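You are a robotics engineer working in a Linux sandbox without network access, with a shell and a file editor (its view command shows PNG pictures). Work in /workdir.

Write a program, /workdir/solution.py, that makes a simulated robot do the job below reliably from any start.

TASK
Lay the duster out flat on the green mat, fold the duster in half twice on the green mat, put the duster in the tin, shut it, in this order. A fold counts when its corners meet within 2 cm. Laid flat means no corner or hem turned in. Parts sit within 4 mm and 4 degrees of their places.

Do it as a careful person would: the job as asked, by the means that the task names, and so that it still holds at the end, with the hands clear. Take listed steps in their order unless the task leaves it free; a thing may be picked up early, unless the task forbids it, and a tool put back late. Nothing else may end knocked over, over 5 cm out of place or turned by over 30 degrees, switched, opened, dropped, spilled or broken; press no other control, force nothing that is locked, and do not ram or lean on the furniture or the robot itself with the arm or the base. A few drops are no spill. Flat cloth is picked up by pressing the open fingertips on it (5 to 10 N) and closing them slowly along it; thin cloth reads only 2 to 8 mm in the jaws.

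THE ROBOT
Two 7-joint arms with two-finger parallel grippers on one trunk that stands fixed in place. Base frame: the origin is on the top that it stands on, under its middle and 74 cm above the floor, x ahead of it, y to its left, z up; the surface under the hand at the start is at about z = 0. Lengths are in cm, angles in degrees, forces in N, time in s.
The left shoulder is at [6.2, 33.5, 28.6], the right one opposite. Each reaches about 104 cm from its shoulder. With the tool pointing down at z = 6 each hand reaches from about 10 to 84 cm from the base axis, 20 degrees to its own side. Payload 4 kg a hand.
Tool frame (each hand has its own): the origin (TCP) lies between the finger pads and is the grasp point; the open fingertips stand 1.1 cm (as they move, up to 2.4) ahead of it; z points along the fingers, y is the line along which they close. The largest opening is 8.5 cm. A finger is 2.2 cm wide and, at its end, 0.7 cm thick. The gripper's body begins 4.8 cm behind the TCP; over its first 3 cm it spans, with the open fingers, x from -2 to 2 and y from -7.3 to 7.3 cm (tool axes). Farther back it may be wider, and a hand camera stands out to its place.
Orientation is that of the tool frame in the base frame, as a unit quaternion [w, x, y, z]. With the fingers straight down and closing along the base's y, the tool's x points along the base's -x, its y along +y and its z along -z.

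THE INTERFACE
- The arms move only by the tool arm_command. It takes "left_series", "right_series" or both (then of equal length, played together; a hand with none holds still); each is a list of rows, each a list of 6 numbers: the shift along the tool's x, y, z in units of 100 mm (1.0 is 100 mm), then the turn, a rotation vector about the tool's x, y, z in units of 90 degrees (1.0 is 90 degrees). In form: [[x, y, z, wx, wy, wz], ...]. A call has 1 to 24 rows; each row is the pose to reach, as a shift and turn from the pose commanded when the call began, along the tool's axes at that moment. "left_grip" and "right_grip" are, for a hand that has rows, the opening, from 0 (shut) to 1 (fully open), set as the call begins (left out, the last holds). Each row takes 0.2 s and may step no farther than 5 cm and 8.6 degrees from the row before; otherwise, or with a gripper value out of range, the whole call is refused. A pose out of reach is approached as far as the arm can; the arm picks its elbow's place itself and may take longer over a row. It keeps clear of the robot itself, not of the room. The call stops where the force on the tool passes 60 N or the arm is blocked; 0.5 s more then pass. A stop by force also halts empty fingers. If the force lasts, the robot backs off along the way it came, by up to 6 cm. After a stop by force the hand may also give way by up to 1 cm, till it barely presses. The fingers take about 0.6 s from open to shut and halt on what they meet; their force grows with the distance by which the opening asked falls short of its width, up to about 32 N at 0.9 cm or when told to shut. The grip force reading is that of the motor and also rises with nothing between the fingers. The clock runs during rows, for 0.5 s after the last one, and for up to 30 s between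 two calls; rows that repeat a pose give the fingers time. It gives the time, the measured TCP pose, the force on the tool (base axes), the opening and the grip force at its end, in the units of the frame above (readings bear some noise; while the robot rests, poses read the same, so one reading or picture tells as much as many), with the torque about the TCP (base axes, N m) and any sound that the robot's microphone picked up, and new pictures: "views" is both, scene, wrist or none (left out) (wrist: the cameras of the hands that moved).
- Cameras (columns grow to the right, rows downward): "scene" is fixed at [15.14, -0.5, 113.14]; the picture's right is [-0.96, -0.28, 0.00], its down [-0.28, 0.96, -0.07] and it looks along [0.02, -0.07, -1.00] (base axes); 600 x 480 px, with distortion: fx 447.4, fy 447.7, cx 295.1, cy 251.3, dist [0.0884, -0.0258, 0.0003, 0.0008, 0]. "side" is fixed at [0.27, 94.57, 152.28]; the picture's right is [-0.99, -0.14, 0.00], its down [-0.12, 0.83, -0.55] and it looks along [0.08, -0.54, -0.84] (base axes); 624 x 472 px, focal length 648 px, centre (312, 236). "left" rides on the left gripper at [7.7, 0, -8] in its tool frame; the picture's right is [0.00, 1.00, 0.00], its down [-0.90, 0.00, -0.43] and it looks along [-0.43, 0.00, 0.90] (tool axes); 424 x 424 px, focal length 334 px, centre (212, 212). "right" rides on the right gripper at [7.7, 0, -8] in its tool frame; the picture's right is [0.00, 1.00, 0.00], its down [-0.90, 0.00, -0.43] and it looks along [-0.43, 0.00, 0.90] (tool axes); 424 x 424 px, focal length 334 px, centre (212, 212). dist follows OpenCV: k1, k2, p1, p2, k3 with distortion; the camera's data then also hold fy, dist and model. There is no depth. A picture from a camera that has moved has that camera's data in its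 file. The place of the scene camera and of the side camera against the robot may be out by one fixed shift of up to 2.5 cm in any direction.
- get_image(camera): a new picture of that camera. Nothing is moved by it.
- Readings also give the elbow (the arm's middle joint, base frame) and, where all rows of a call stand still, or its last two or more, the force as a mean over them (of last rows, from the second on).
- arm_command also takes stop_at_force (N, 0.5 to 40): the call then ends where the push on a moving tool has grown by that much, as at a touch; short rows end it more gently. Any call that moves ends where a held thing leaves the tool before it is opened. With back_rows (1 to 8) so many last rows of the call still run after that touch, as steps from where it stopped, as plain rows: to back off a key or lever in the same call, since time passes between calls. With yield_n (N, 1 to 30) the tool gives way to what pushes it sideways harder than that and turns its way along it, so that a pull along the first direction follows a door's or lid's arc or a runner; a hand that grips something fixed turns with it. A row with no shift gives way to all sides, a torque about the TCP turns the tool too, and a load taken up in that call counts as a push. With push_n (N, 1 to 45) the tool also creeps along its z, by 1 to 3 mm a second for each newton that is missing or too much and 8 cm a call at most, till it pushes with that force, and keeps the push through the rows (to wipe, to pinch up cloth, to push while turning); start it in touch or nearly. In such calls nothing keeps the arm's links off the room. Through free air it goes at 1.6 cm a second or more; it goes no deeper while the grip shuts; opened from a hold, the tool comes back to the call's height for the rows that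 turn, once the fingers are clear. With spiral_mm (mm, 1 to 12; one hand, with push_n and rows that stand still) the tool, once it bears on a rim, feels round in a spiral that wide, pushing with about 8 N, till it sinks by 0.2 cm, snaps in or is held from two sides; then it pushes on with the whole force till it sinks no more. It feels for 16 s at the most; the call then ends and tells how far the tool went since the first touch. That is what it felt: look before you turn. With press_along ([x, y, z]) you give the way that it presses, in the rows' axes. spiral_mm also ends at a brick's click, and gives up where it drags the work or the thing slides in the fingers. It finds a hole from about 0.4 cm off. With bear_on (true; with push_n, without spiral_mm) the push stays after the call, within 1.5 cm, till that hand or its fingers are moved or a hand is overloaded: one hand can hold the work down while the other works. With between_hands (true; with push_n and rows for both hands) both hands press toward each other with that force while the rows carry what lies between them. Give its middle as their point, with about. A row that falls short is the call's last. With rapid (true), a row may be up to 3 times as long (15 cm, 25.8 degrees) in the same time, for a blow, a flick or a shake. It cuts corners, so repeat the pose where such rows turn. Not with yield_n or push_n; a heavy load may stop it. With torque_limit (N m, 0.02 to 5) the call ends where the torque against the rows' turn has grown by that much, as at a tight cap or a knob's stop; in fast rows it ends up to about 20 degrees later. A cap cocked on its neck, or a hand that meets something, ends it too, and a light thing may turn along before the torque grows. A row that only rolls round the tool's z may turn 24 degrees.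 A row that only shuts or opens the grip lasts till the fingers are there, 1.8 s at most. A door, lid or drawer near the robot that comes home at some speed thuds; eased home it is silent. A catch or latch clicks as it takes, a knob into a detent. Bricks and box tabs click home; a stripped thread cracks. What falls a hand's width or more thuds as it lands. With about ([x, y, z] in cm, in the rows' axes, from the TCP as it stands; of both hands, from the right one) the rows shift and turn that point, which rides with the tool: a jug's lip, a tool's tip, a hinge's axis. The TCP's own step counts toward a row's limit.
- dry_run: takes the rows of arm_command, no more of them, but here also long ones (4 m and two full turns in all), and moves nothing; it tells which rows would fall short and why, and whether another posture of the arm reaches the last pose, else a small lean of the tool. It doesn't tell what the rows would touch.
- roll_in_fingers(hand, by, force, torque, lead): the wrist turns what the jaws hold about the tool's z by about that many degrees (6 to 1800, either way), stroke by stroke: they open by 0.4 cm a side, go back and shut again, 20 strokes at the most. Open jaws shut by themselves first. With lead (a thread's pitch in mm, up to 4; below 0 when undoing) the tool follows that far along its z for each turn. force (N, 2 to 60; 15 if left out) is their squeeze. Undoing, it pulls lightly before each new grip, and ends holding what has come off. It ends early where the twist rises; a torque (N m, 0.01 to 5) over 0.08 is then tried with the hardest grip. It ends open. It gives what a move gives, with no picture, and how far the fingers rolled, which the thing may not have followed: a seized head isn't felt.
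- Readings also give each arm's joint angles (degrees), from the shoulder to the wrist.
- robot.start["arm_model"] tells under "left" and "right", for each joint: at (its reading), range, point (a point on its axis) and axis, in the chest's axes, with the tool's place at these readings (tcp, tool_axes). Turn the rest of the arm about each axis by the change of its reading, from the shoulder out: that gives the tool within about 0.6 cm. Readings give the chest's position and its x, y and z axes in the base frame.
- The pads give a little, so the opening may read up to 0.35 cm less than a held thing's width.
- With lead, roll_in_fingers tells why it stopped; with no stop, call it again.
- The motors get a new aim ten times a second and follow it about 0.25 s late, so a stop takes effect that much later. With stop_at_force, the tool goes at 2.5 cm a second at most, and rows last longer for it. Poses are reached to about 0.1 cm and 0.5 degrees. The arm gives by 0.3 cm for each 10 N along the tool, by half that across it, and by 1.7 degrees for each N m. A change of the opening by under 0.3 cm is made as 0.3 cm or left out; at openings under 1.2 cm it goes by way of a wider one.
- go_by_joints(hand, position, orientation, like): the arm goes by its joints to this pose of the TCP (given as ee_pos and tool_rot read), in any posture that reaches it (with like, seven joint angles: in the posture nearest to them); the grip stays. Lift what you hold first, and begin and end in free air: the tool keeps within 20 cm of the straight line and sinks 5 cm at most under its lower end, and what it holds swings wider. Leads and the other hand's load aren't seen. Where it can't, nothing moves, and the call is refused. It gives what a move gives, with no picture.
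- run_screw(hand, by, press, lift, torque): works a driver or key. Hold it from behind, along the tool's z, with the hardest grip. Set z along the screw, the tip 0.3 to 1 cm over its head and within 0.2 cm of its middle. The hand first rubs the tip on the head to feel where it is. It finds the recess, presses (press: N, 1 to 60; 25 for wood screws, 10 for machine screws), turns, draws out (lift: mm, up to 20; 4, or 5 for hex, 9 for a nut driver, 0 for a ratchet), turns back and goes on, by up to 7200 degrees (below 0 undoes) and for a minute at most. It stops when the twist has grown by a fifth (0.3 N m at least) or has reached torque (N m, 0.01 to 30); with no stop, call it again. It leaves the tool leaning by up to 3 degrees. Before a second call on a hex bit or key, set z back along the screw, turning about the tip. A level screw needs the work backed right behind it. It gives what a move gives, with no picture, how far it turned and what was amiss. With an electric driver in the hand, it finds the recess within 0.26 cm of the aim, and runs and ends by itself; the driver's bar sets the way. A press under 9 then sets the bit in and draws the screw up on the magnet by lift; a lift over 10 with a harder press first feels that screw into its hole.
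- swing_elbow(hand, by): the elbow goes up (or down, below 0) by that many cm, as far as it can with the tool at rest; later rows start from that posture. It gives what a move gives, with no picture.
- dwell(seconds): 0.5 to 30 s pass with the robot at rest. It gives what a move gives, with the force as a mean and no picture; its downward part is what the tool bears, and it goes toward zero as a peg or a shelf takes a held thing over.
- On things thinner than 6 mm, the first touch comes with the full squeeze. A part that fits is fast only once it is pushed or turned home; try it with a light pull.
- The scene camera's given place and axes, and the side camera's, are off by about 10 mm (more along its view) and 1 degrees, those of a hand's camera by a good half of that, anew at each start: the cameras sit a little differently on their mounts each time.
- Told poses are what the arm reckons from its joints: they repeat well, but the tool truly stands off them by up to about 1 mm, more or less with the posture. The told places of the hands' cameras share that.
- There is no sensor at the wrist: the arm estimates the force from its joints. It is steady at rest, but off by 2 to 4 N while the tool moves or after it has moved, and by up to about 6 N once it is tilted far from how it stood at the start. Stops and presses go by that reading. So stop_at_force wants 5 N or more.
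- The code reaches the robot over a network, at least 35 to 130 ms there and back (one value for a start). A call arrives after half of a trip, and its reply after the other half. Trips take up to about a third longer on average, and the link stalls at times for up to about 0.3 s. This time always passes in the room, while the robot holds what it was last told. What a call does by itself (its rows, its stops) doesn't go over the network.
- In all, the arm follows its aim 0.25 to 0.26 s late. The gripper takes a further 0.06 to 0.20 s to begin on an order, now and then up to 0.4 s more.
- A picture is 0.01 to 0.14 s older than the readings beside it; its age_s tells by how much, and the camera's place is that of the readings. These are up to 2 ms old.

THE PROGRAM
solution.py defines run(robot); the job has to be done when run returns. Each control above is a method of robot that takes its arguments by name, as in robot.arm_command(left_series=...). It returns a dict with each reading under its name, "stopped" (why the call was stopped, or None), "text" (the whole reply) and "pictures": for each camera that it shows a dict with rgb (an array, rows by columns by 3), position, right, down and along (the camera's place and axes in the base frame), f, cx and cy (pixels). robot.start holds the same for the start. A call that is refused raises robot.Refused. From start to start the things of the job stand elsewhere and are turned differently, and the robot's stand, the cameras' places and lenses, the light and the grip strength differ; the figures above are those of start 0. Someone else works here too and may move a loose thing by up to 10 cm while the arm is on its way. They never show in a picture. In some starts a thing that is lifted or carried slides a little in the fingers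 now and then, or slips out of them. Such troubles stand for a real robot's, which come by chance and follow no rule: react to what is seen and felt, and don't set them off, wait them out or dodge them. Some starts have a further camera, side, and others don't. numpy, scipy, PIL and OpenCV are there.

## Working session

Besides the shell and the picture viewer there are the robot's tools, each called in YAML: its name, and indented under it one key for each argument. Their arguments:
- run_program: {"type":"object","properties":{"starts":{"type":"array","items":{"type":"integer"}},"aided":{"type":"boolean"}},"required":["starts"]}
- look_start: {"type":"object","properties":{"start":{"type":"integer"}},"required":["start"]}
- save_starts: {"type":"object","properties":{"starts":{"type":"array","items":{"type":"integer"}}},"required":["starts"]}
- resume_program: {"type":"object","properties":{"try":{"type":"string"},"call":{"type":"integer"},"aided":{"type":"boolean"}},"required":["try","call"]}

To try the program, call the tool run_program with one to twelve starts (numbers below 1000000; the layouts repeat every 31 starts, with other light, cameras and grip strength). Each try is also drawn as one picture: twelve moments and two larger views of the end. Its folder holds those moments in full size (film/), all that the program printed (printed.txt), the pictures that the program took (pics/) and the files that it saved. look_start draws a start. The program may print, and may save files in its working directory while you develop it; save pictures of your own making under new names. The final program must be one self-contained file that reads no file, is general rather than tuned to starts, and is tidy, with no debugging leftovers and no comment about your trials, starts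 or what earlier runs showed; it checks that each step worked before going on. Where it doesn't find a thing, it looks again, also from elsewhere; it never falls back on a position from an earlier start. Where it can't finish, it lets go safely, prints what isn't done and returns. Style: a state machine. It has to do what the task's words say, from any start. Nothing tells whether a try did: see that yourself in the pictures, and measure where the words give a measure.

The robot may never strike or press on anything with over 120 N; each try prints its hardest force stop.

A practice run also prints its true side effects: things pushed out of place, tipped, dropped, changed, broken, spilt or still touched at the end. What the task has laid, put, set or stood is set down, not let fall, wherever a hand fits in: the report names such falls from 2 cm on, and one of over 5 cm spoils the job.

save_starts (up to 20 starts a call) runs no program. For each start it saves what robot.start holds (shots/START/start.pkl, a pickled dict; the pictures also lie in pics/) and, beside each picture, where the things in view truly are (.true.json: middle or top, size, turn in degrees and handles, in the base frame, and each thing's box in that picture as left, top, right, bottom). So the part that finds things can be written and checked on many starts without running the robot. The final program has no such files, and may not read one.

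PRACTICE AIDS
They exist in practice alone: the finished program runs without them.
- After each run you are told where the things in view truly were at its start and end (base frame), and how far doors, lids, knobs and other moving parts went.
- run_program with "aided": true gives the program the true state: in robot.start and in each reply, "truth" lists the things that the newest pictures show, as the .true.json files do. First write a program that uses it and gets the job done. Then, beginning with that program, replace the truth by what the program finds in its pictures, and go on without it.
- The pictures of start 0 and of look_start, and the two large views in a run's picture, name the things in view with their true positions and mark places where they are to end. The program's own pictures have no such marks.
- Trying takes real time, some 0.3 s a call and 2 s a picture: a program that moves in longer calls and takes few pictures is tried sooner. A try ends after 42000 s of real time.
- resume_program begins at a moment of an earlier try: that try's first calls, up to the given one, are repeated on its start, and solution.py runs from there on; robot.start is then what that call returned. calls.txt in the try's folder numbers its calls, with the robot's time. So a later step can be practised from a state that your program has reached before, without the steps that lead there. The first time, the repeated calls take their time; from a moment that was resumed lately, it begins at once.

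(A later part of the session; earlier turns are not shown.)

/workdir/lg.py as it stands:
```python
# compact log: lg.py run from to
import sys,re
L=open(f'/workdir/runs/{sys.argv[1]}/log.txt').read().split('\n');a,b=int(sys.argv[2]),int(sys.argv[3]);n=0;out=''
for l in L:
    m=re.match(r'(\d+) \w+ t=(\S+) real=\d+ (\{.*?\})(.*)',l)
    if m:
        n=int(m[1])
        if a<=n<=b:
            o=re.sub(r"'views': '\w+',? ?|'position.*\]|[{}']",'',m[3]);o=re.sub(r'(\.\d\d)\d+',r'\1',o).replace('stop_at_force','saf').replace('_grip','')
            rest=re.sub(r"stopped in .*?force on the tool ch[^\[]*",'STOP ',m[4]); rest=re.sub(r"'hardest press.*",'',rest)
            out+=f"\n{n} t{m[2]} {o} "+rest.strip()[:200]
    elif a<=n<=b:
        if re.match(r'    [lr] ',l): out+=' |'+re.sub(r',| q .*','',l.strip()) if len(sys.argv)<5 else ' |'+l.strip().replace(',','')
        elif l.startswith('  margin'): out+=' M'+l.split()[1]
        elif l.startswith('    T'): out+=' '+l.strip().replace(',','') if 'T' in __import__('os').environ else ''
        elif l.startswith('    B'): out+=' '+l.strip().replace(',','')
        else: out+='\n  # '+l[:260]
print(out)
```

View /workdir/m0.png

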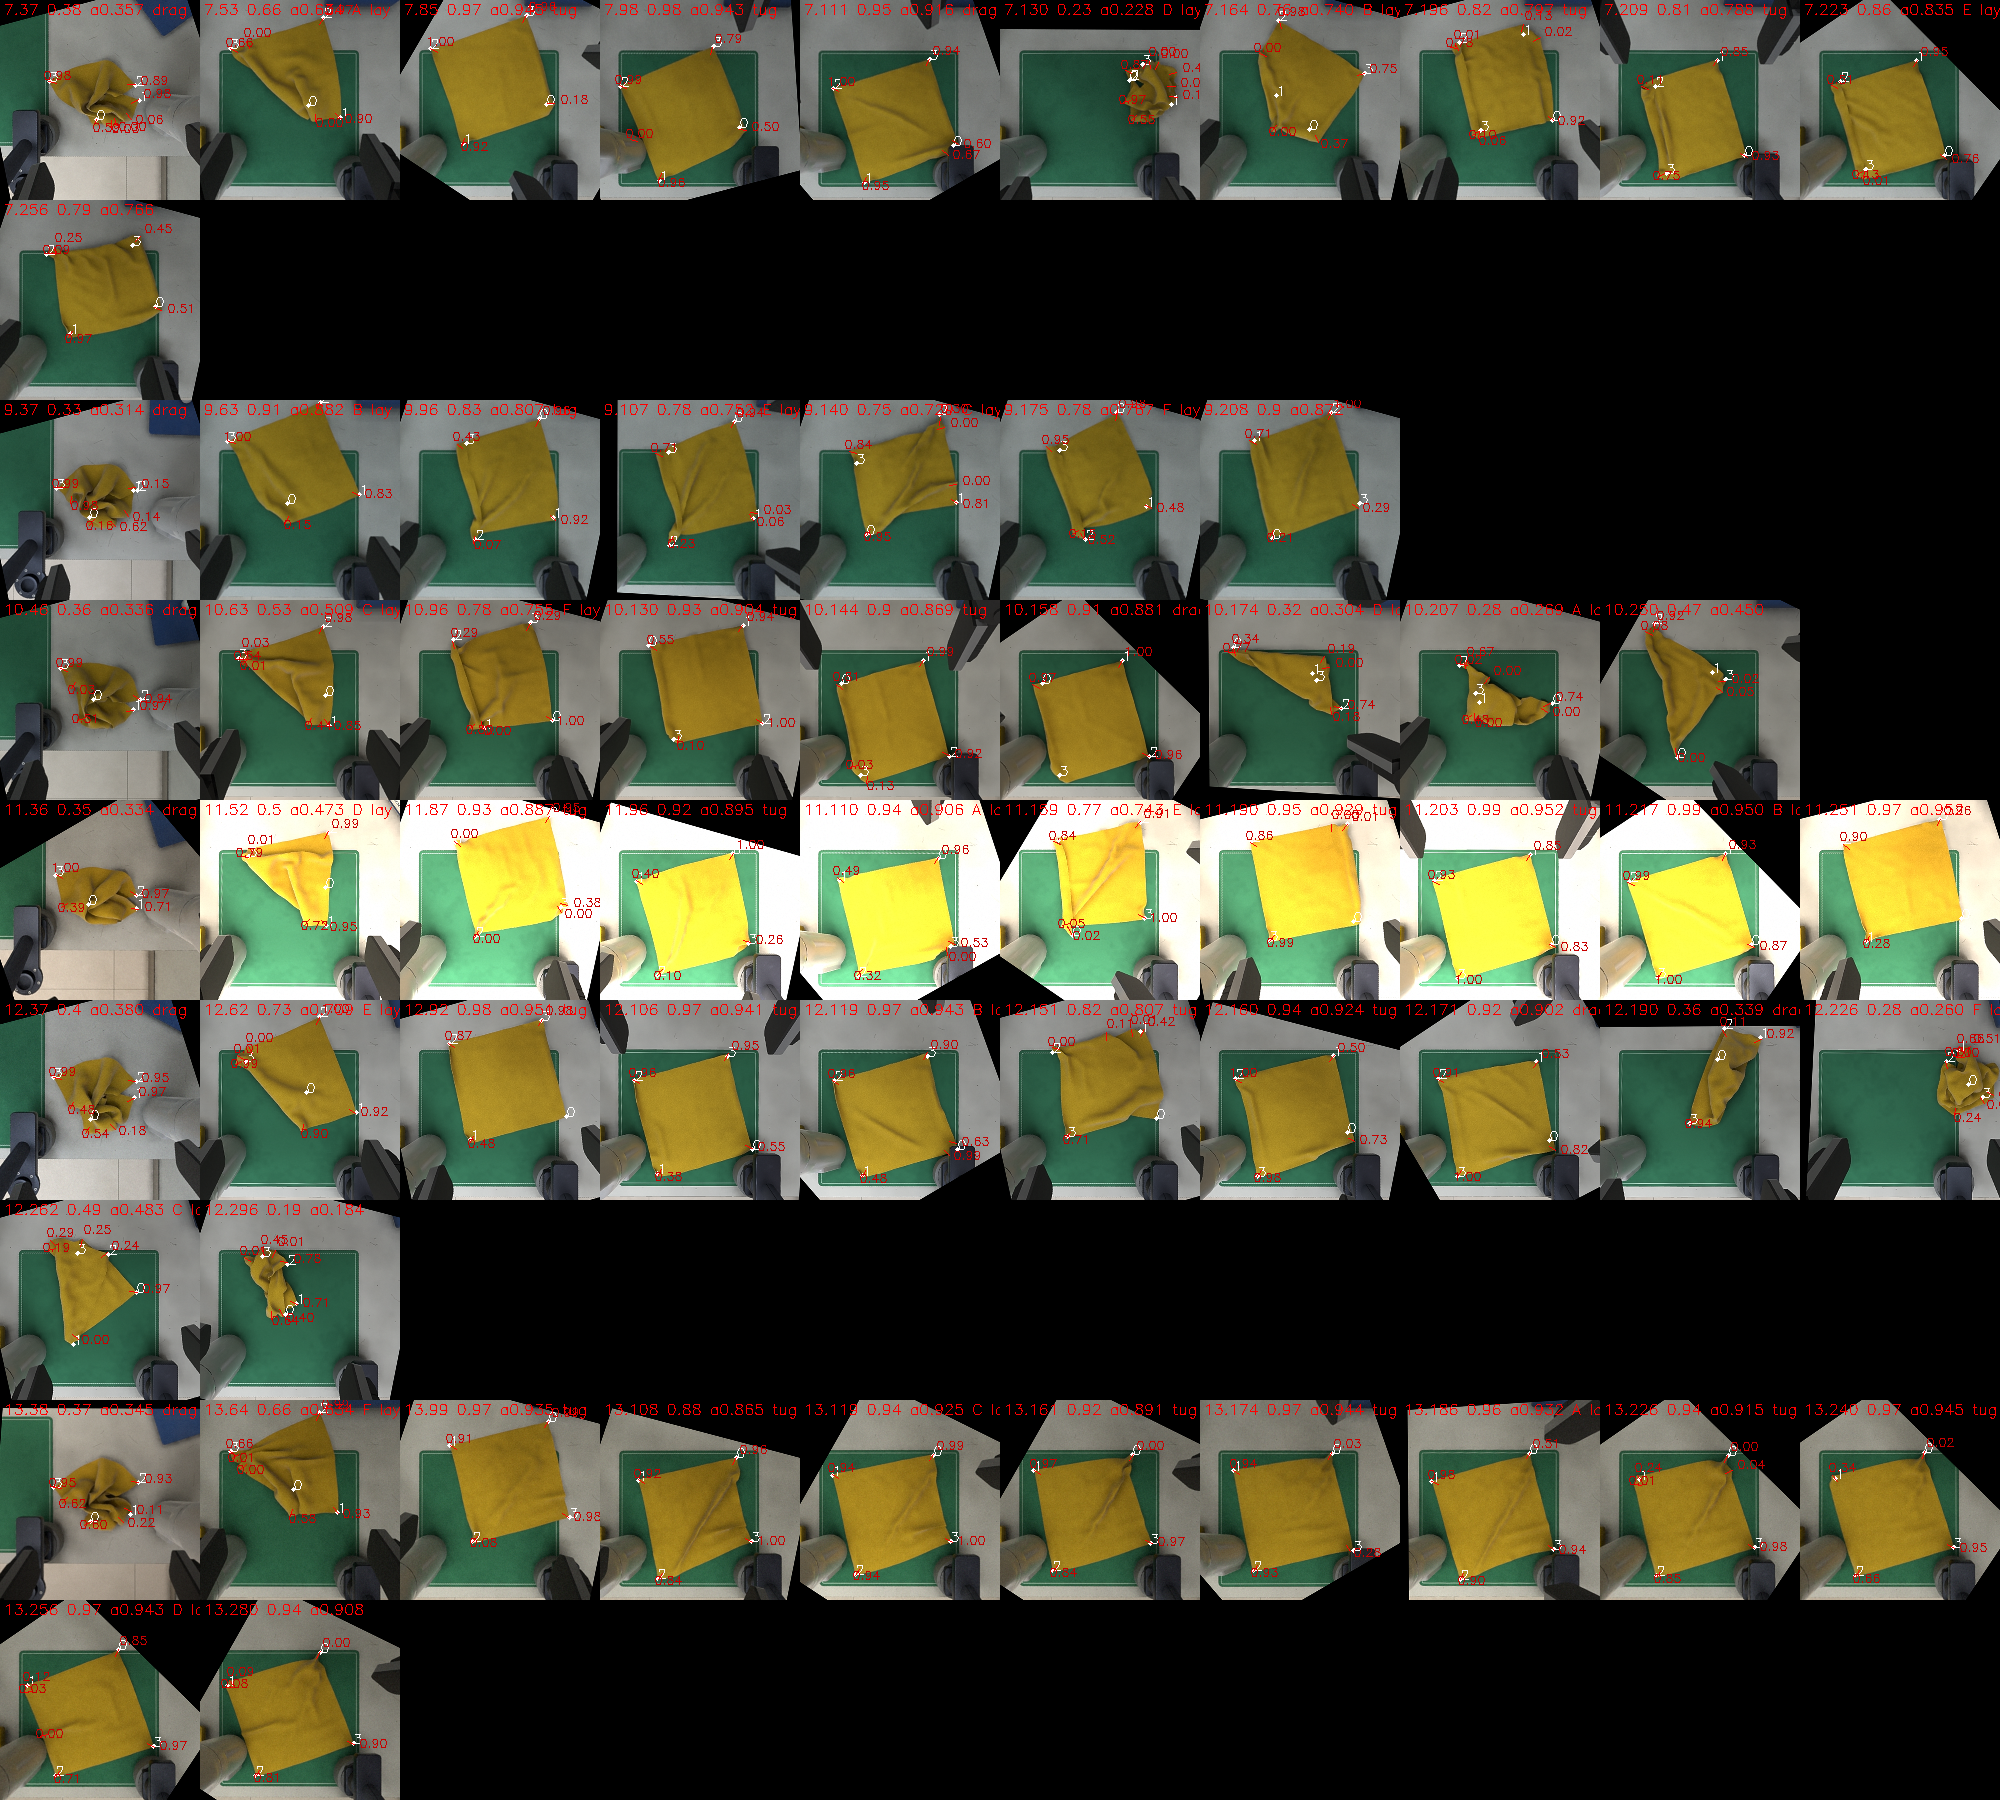

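View /workdir/m1.png

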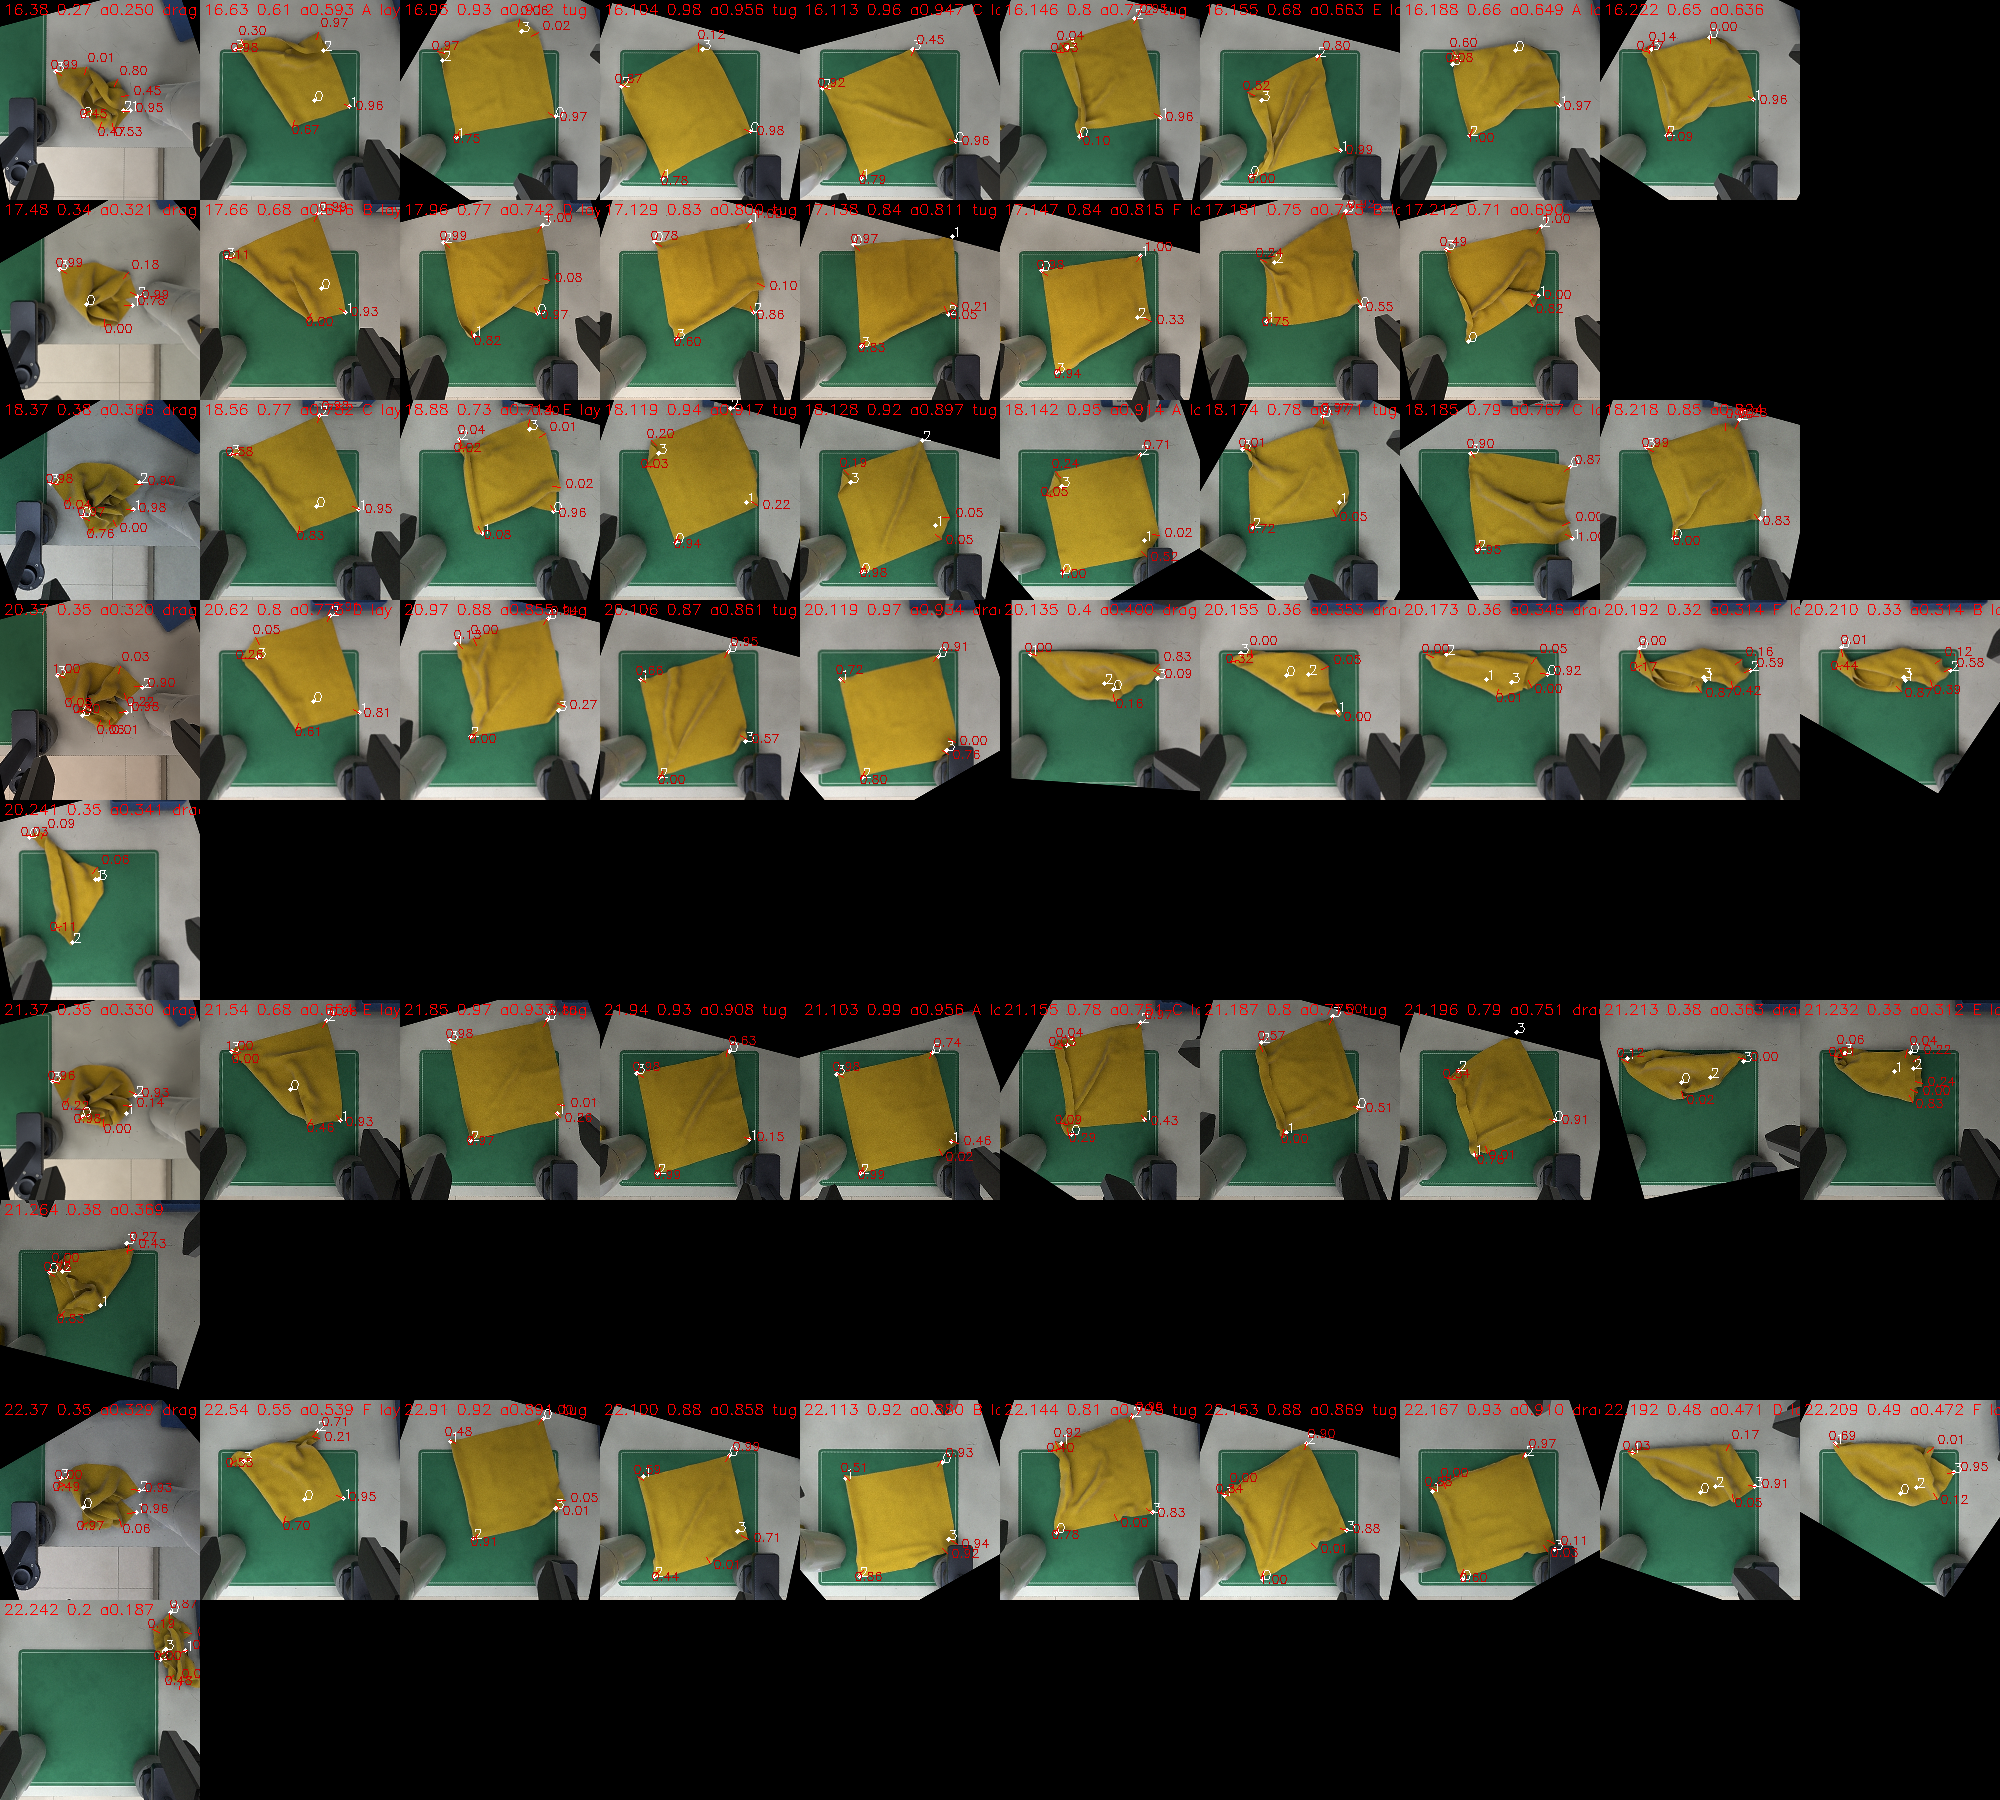

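```bash
cd /workdir && python3 lg.py 029_start12 62 93 | cut -c1-230; cat v.py
```

```text
62 t141.2   |r [21.0 14.92 37.9] F [0.0 -1.6 1.1] w 8.53 0.0 B tin [50.6 -18.4 2.5] 16.0 0 B tin lid [38.1 -39.3 1.8] 62.0 0
  # == find_duster [.] -> Outline(a0.709 open1.00 [Tip([42.2, 8.8] 159 q1.00) Tip([34.1, 28.6] -151 q0.00) Tip([32.1, 30.7] -128 q0.02) Tip([29.5, 31.5] -61 q0.98) Tip([11.4, 13.4] -11 q0.89) Tip([16.4, -1.2] 61 q0.92)])
  # == misfit [R([23.98, 16.25] 112.4 [27.8, 27.8] t0.0)] -> [8.97 0.14]
  #    cand E Pair(c0.0 along112 {left:Tip([34.1, 28.6] -151 q0.00) right:Tip([42.2, 8.8] 159 q1.00)} {left:[32.6, 27.8, 0.3, 73.9, -0.6, -1.9] right:[40.6, 9.4, 0.3, 114.1, -0.8, 1.8]}) {left:38.52 right:-1.71}
  #    cand E Pair(c0.2 along115 {left:Tip([32.1, 30.7] -128 q0.02) right:Tip([42.2, 8.8] 159 q1.00)} {left:[31.1, 29.3, 0.3, 97.4, 0.3, -2.0] right:[40.6, 9.4, 0.3, 114.1, -0.8, 1.8]}) {left:17.33 right:0.60}
  #    cand E Pair(c0.1 along119 {left:Tip([29.5, 31.5] -61 q0.98) right:Tip([42.2, 8.8] 159 q1.00)} {left:[30.3, 30.0, 0.3, -16.1, 1.9, -0.6] right:[40.6, 9.4, 0.3, 114.1, -0.8, 1.8]}) {left:-44.58 right:5.21}
  #    cand E Pair(c0.0 along21 {left:Tip([42.2, 8.8] 159 q1.00) right:Tip([16.4, -1.2] 61 q0.92)} {left:[40.6, 9.4, 0.3, 24.1, -1.8, -0.8] right:[17.2, 0.3, 0.3, 16.3, 1.9, 0.6]}) {left:-3.02 right:4.81}
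  # >> E
  # >> lay Pair(c0.0 along21 {left:Tip([42.2, 8.8] 159 q1.00) right:Tip([16.4, -1.2] 61 q0.92)} {left:[40.6, 9.4, 0.3, 24.1, -1.8, -0.8] right:[17.2, 0.3, 0.3, 16.3, 1.9, 0.6]})
  # >> take [Pair(c0.0 along21 {left:Tip([42.2, 8.8] 159 q1.00) right:Tip([16.4, -1.2] 61 q0.92)} {left:[40.6, 9.4, 0.3, 24.1, -1.8, -0.8] right:[17.2, 0.3, 0.3, 16.3, 1.9, 0.6]})]
  # >> take [. right [17.2, 0.3, 0.3, 16.3, 1.9, 0.6] Tip([16.4, -1.2] 61 q0.92) [1.70 4.00 7.00 True -45]] M2.7
63 t143.8 right: 0.47  |r [12.39 -1.03 13.63] F [-0.1 0.3 0.7] w 3.95 0.1
64 t144.6   |r [12.38 -1.01 13.6] F [-1.0 0.2 0.6] w 3.95 0.0 B tin [50.6 -18.4 2.5] 16.0 0 B tin lid [38.1 -39.3 1.8] 62.0 0
  # == hover [. right [17.2, 0.3, 0.3, 16.3, 1.9, 0.6] 4.00] -> Outline(a0.082 open0.68 [Tip([16.5, -1.2] 63 q0.99)])
65 t146.4 right: 0.47  |r [17.44 0.36 3.62] F [-0.8 -0.4 1.2] w 3.95 0.0
66 t147.9 saf: 5 STOP |r [17.41 0.44 2.62] F [-0.5 -0.6 2.4] w 3.95 0.1
67 t148.8 push_n: 8.2  |r [17.43 0.49 2.58] F [-0.3 -1.1 7.3] w 4.0 0.2
68 t150.4 right: 0.16, push_n: 8.2  |r [17.35 0.89 2.74] F [-2.6 3.6 8.3] w 1.48 3.2
69 t151.6 right: 0.0, push_n: 4.2  |r [17.61 0.58 2.78] F [-0.3 2.6 5.2] w 0.25 32.8
70 t152.4   |r [17.58 0.4 3.14] F [1.1 0.5 0.2] w 0.25 33.1
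  # == pinch [. right [17.4, 0.3, 0.3, 16.3, 1.9, 0.6] 4.00 7.00] -> True
71 t153.2   |r [18.14 0.64 3.6] F [-0.8 -0.7 1.4] w 0.25 32.5
  # >> take [. left [40.6, 9.4, 0.3, 24.1, -1.8, -0.8] Tip([42.2, 8.8] 159 q1.00) [1.70 4.00 7.00 True 45]] M2.0
72 t158.3 left: 0.47  |l [35.96 7.35 13.72] F [1.1 -0.9 -0.1] w 4.0 0.0
73 t159.8   |l [35.96 7.35 13.71] F [1.1 -0.9 0.0] w 4.0 0.0 B tin [50.6 -18.4 2.5] 16.0 0 B tin lid [38.1 -39.3 1.8] 62.0 0
  # == hover [. left [40.6, 9.4, 0.3, 24.1, -1.8, -0.8] 4.00] -> Outline(a0.136 open0.94 [Tip([42.3, 8.7] 159 q1.00)])
74 t161.6 left: 0.47  |l [40.61 9.24 3.64] F [-0.6 0.6 -0.9] w 4.0 0.0
75 t163.2 saf: 5 STOP |l [40.67 9.24 2.45] F [-0.4 -0.5 0.2] w 4.0 0.6
76 t164.2 push_n: 6.1  |l [40.69 9.21 2.41] F [-0.3 0.5 8.7] w 4.05 2.0
77 t165.8 left: 0.16, push_n: 6.1  |l [40.65 9.27 2.6] F [-1.0 0.8 6.3] w 1.2 1.1
78 t166.9 left: 0.0, push_n: 2.1  |l [40.77 9.27 2.57] F [-1.2 -0.2 3.9] w 0.28 3.2
79 t168.2   |l [40.76 9.34 3.02] F [0.2 -1.9 -0.2] w 0.25 32.5
  # == pinch [. left [40.7, 9.3, 0.3, 24.1, -1.8, -0.8] 4.00 7.00] -> True
80 t169.4   |l [39.91 9.01 7.38] F [0.3 1.0 -2.4] w 0.25 33.0 |r [18.9 0.96 7.32] F [0.1 0.2 -0.1] w 0.25 32.9 B tin [50.6 -18.4 2.5] 16.0 0 B tin lid [38.1 -39.3 1.8] 62.0 0 M5.6
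81 t173.4   |l [41.77 -4.2 37.2] F [1.9 -1.5 1.0] w 0.25 33.4 |r [19.61 -8.21 37.31] F [0.5 -0.3 1.3] w 0.25 32.9 B tin [50.6 -18.4 2.5] 16.0 0 B tin lid [38.1 -39.3 1.8] 62.0 0
  # >> stretch [Pair(c0.0 along10 {left:Tip([42.2, 8.8] 159 q1.00) right:Tip([16.4, -1.2] 61 q0.92)} {left:[40.6, 9.4, 0.3, 24.1, -1.8, -0.8] right:[17.2, 0.3, 0.3, 16.3, 1.9, 0.6]}) 26.50] M6.1
82 t176.4 saf: 5 STOP |l [44.92 -3.68 37.24] F [-1.2 -0.2 -0.2] w 0.25 32.5
  #    span 25.60
83 t177.4   |l [43.26 -4.02 33.31] F [-2.7 -0.5 -1.4] w 0.25 32.8 |r [18.01 -8.43 33.31] F [3.0 0.7 0.5] w 0.25 32.8 B tin [50.6 -18.4 2.5] 16.0 0 B tin lid [38.1 -39.3 1.8] 62.0 0
84 tNone camera: side ['taken'] B tin [50.6 -18.4 2.5] 16.0 0 B tin lid [38.1 -39.3 1.8] 62.0 0 M2.1
85 t182.0   |l [35.37 24.14 4.57] F [-3.1 -0.4 -0.6] w 0.25 32.3 |r [10.09 19.57 4.45] F [2.0 -0.9 2.3] w 0.25 32.5 B tin [50.6 -18.4 2.5] 16.0 0 B tin lid [38.1 -39.3 1.8] 62.0 0
86 tNone camera: side ['taken'] B tin [50.6 -18.4 2.5] 16.0 0 B tin lid [38.1 -39.3 1.8] 62.0 0
  # >> release [Pair(c0.0 along10 {left:Tip([42.2, 8.8] 159 q1.00) right:Tip([16.4, -1.2] 61 q0.92)} {left:[40.6, 9.4, 0.3, 24.1, -1.8, -0.8] right:[17.2, 0.3, 0.3, 16.3, 1.9, 0.6]}) 3.50 1.50 1.00]
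87 t183.8 left: 0.27, right: 0.27  |l [35.44 24.15 4.59] F [0.1 -0.1 -1.0] w 2.33 0.2 |r [10.0 19.58 4.44] F [-0.7 -0.5 0.2] w 2.33 0.0 B tin [50.6 -18.4 2.5] 16.0 0 B tin lid [38.1 -39.3 1.8] 62.0 0
88 t185.6   |l [36.4 27.87 3.67] F [1.0 -2.3 -1.7] w 2.33 0.0 |r [8.21 21.81 3.31] F [2.4 -1.2 1.1] w 2.33 0.2 B tin [50.6 -18.4 2.5] 16.0 0 B tin lid [38.1 -39.3 1.8] 62.0 0
89 t187.2   |l [36.28 27.8 13.64] F [-1.2 -2.2 -0.5] w 2.33 0.1 |r [8.49 21.5 13.0] F [-2.6 1.5 -0.6] w 2.33 0.0 B tin [50.6 -18.4 2.5] 16.0 0 B tin lid [38.1 -39.3 1.8] 62.0 0
  # STATE spread after call 89 M2.2
90 t194.0   |l [20.04 61.98 28.38] F [1.3 0.1 -1.8] w 2.33 0.1 M3.8
91 t196.3 right: 1.0  |r [19.12 12.72 37.92] F [-1.1 -0.5 1.7] w 8.47 0.2
92 t197.1   |r [19.14 12.72 37.89] F [-0.8 -0.8 2.7] w 8.47 0.0 B tin [50.6 -18.4 2.5] 16.0 0 B tin lid [38.1 -39.3 1.8] 62.0 0
  # == find_duster [.] -> Outline(a0.951 open0.97 [Tip([41.7, 2.4] 147 q0.98) Tip([35.3, 27.8] -126 q0.87) Tip([8.3, 21.9] -25 q0.52)])
  # == misfit [R([24.87, 12.59] 14.3 [27.8, 27.8] t0.0)] -> [1.51 0.16]
  # >> tug [. R([24.87, 12.59] 14.3 [27.8, 27.8] t0.0) [Tip([35.3, 27.8] 239 q0.88) Tip([8.3, 21.9] 329 q0.53) Tip([15.1, -2.5] 419 q0.00) Tip([41.7, 2.4] 509 q0.99)]]
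  # == resting_place [R([24.87, 12.59] 14.3 [27.8, 27.8] t0.0) R([15.09, 16.97] -0.1 [36.7, 37.7] t0.2)] -> R([15.6, 15.95] 19.0 [27.8, 27.8] t0.0) M1.6
93 t200.3 right: 0.23  |r [11.24 20.27 13.52] F [-1.8 -0.3 1.3] w 1.95 0.0
# v.py cols H run:n:cam ...   (cam: l r s d)
import sys;from ld import *
cols,H=int(sys.argv[1]),int(sys.argv[2]);ims=[];C=dict(l='left',r='right',s='scene',d='side')
run=None
for a in sys.argv[3:]:
    if '_' in a: run=a;continue
    n=int(a.rstrip('lrsd'))
    for c in a.lstrip('0123456789'):
        im=ld(run,n)['pictures'][C[c]]['rgb'][:,:,::-1]
        im=cv2.resize(im,(int(im.shape[1]*H/im.shape[0]),H),interpolation=cv2.INTER_AREA if H<im.shape[0] else cv2.INTER_CUBIC)
        cv2.putText(im,f'{run[:3]}.{run[9:]} {n}{c}',(3,14),0,.5,(0,0,255),1);ims.append(im)
rows=[np.hstack(ims[i:i+cols]) for i in range(0,len(ims),cols)]
W=max(r.shape[1] for r in rows)
cv2.imwrite('/workdir/m.png',np.vstack([np.pad(r,((0,0),(0,W-r.shape[1]),(0,0))) for r in rows]))
```

```bash
cd /workdir && python3 v.py 6 300 029_start12 80lr 83lr 84d 85lr 86d 87lr 88lr 89lr 92r
```

```text
(no output)
```

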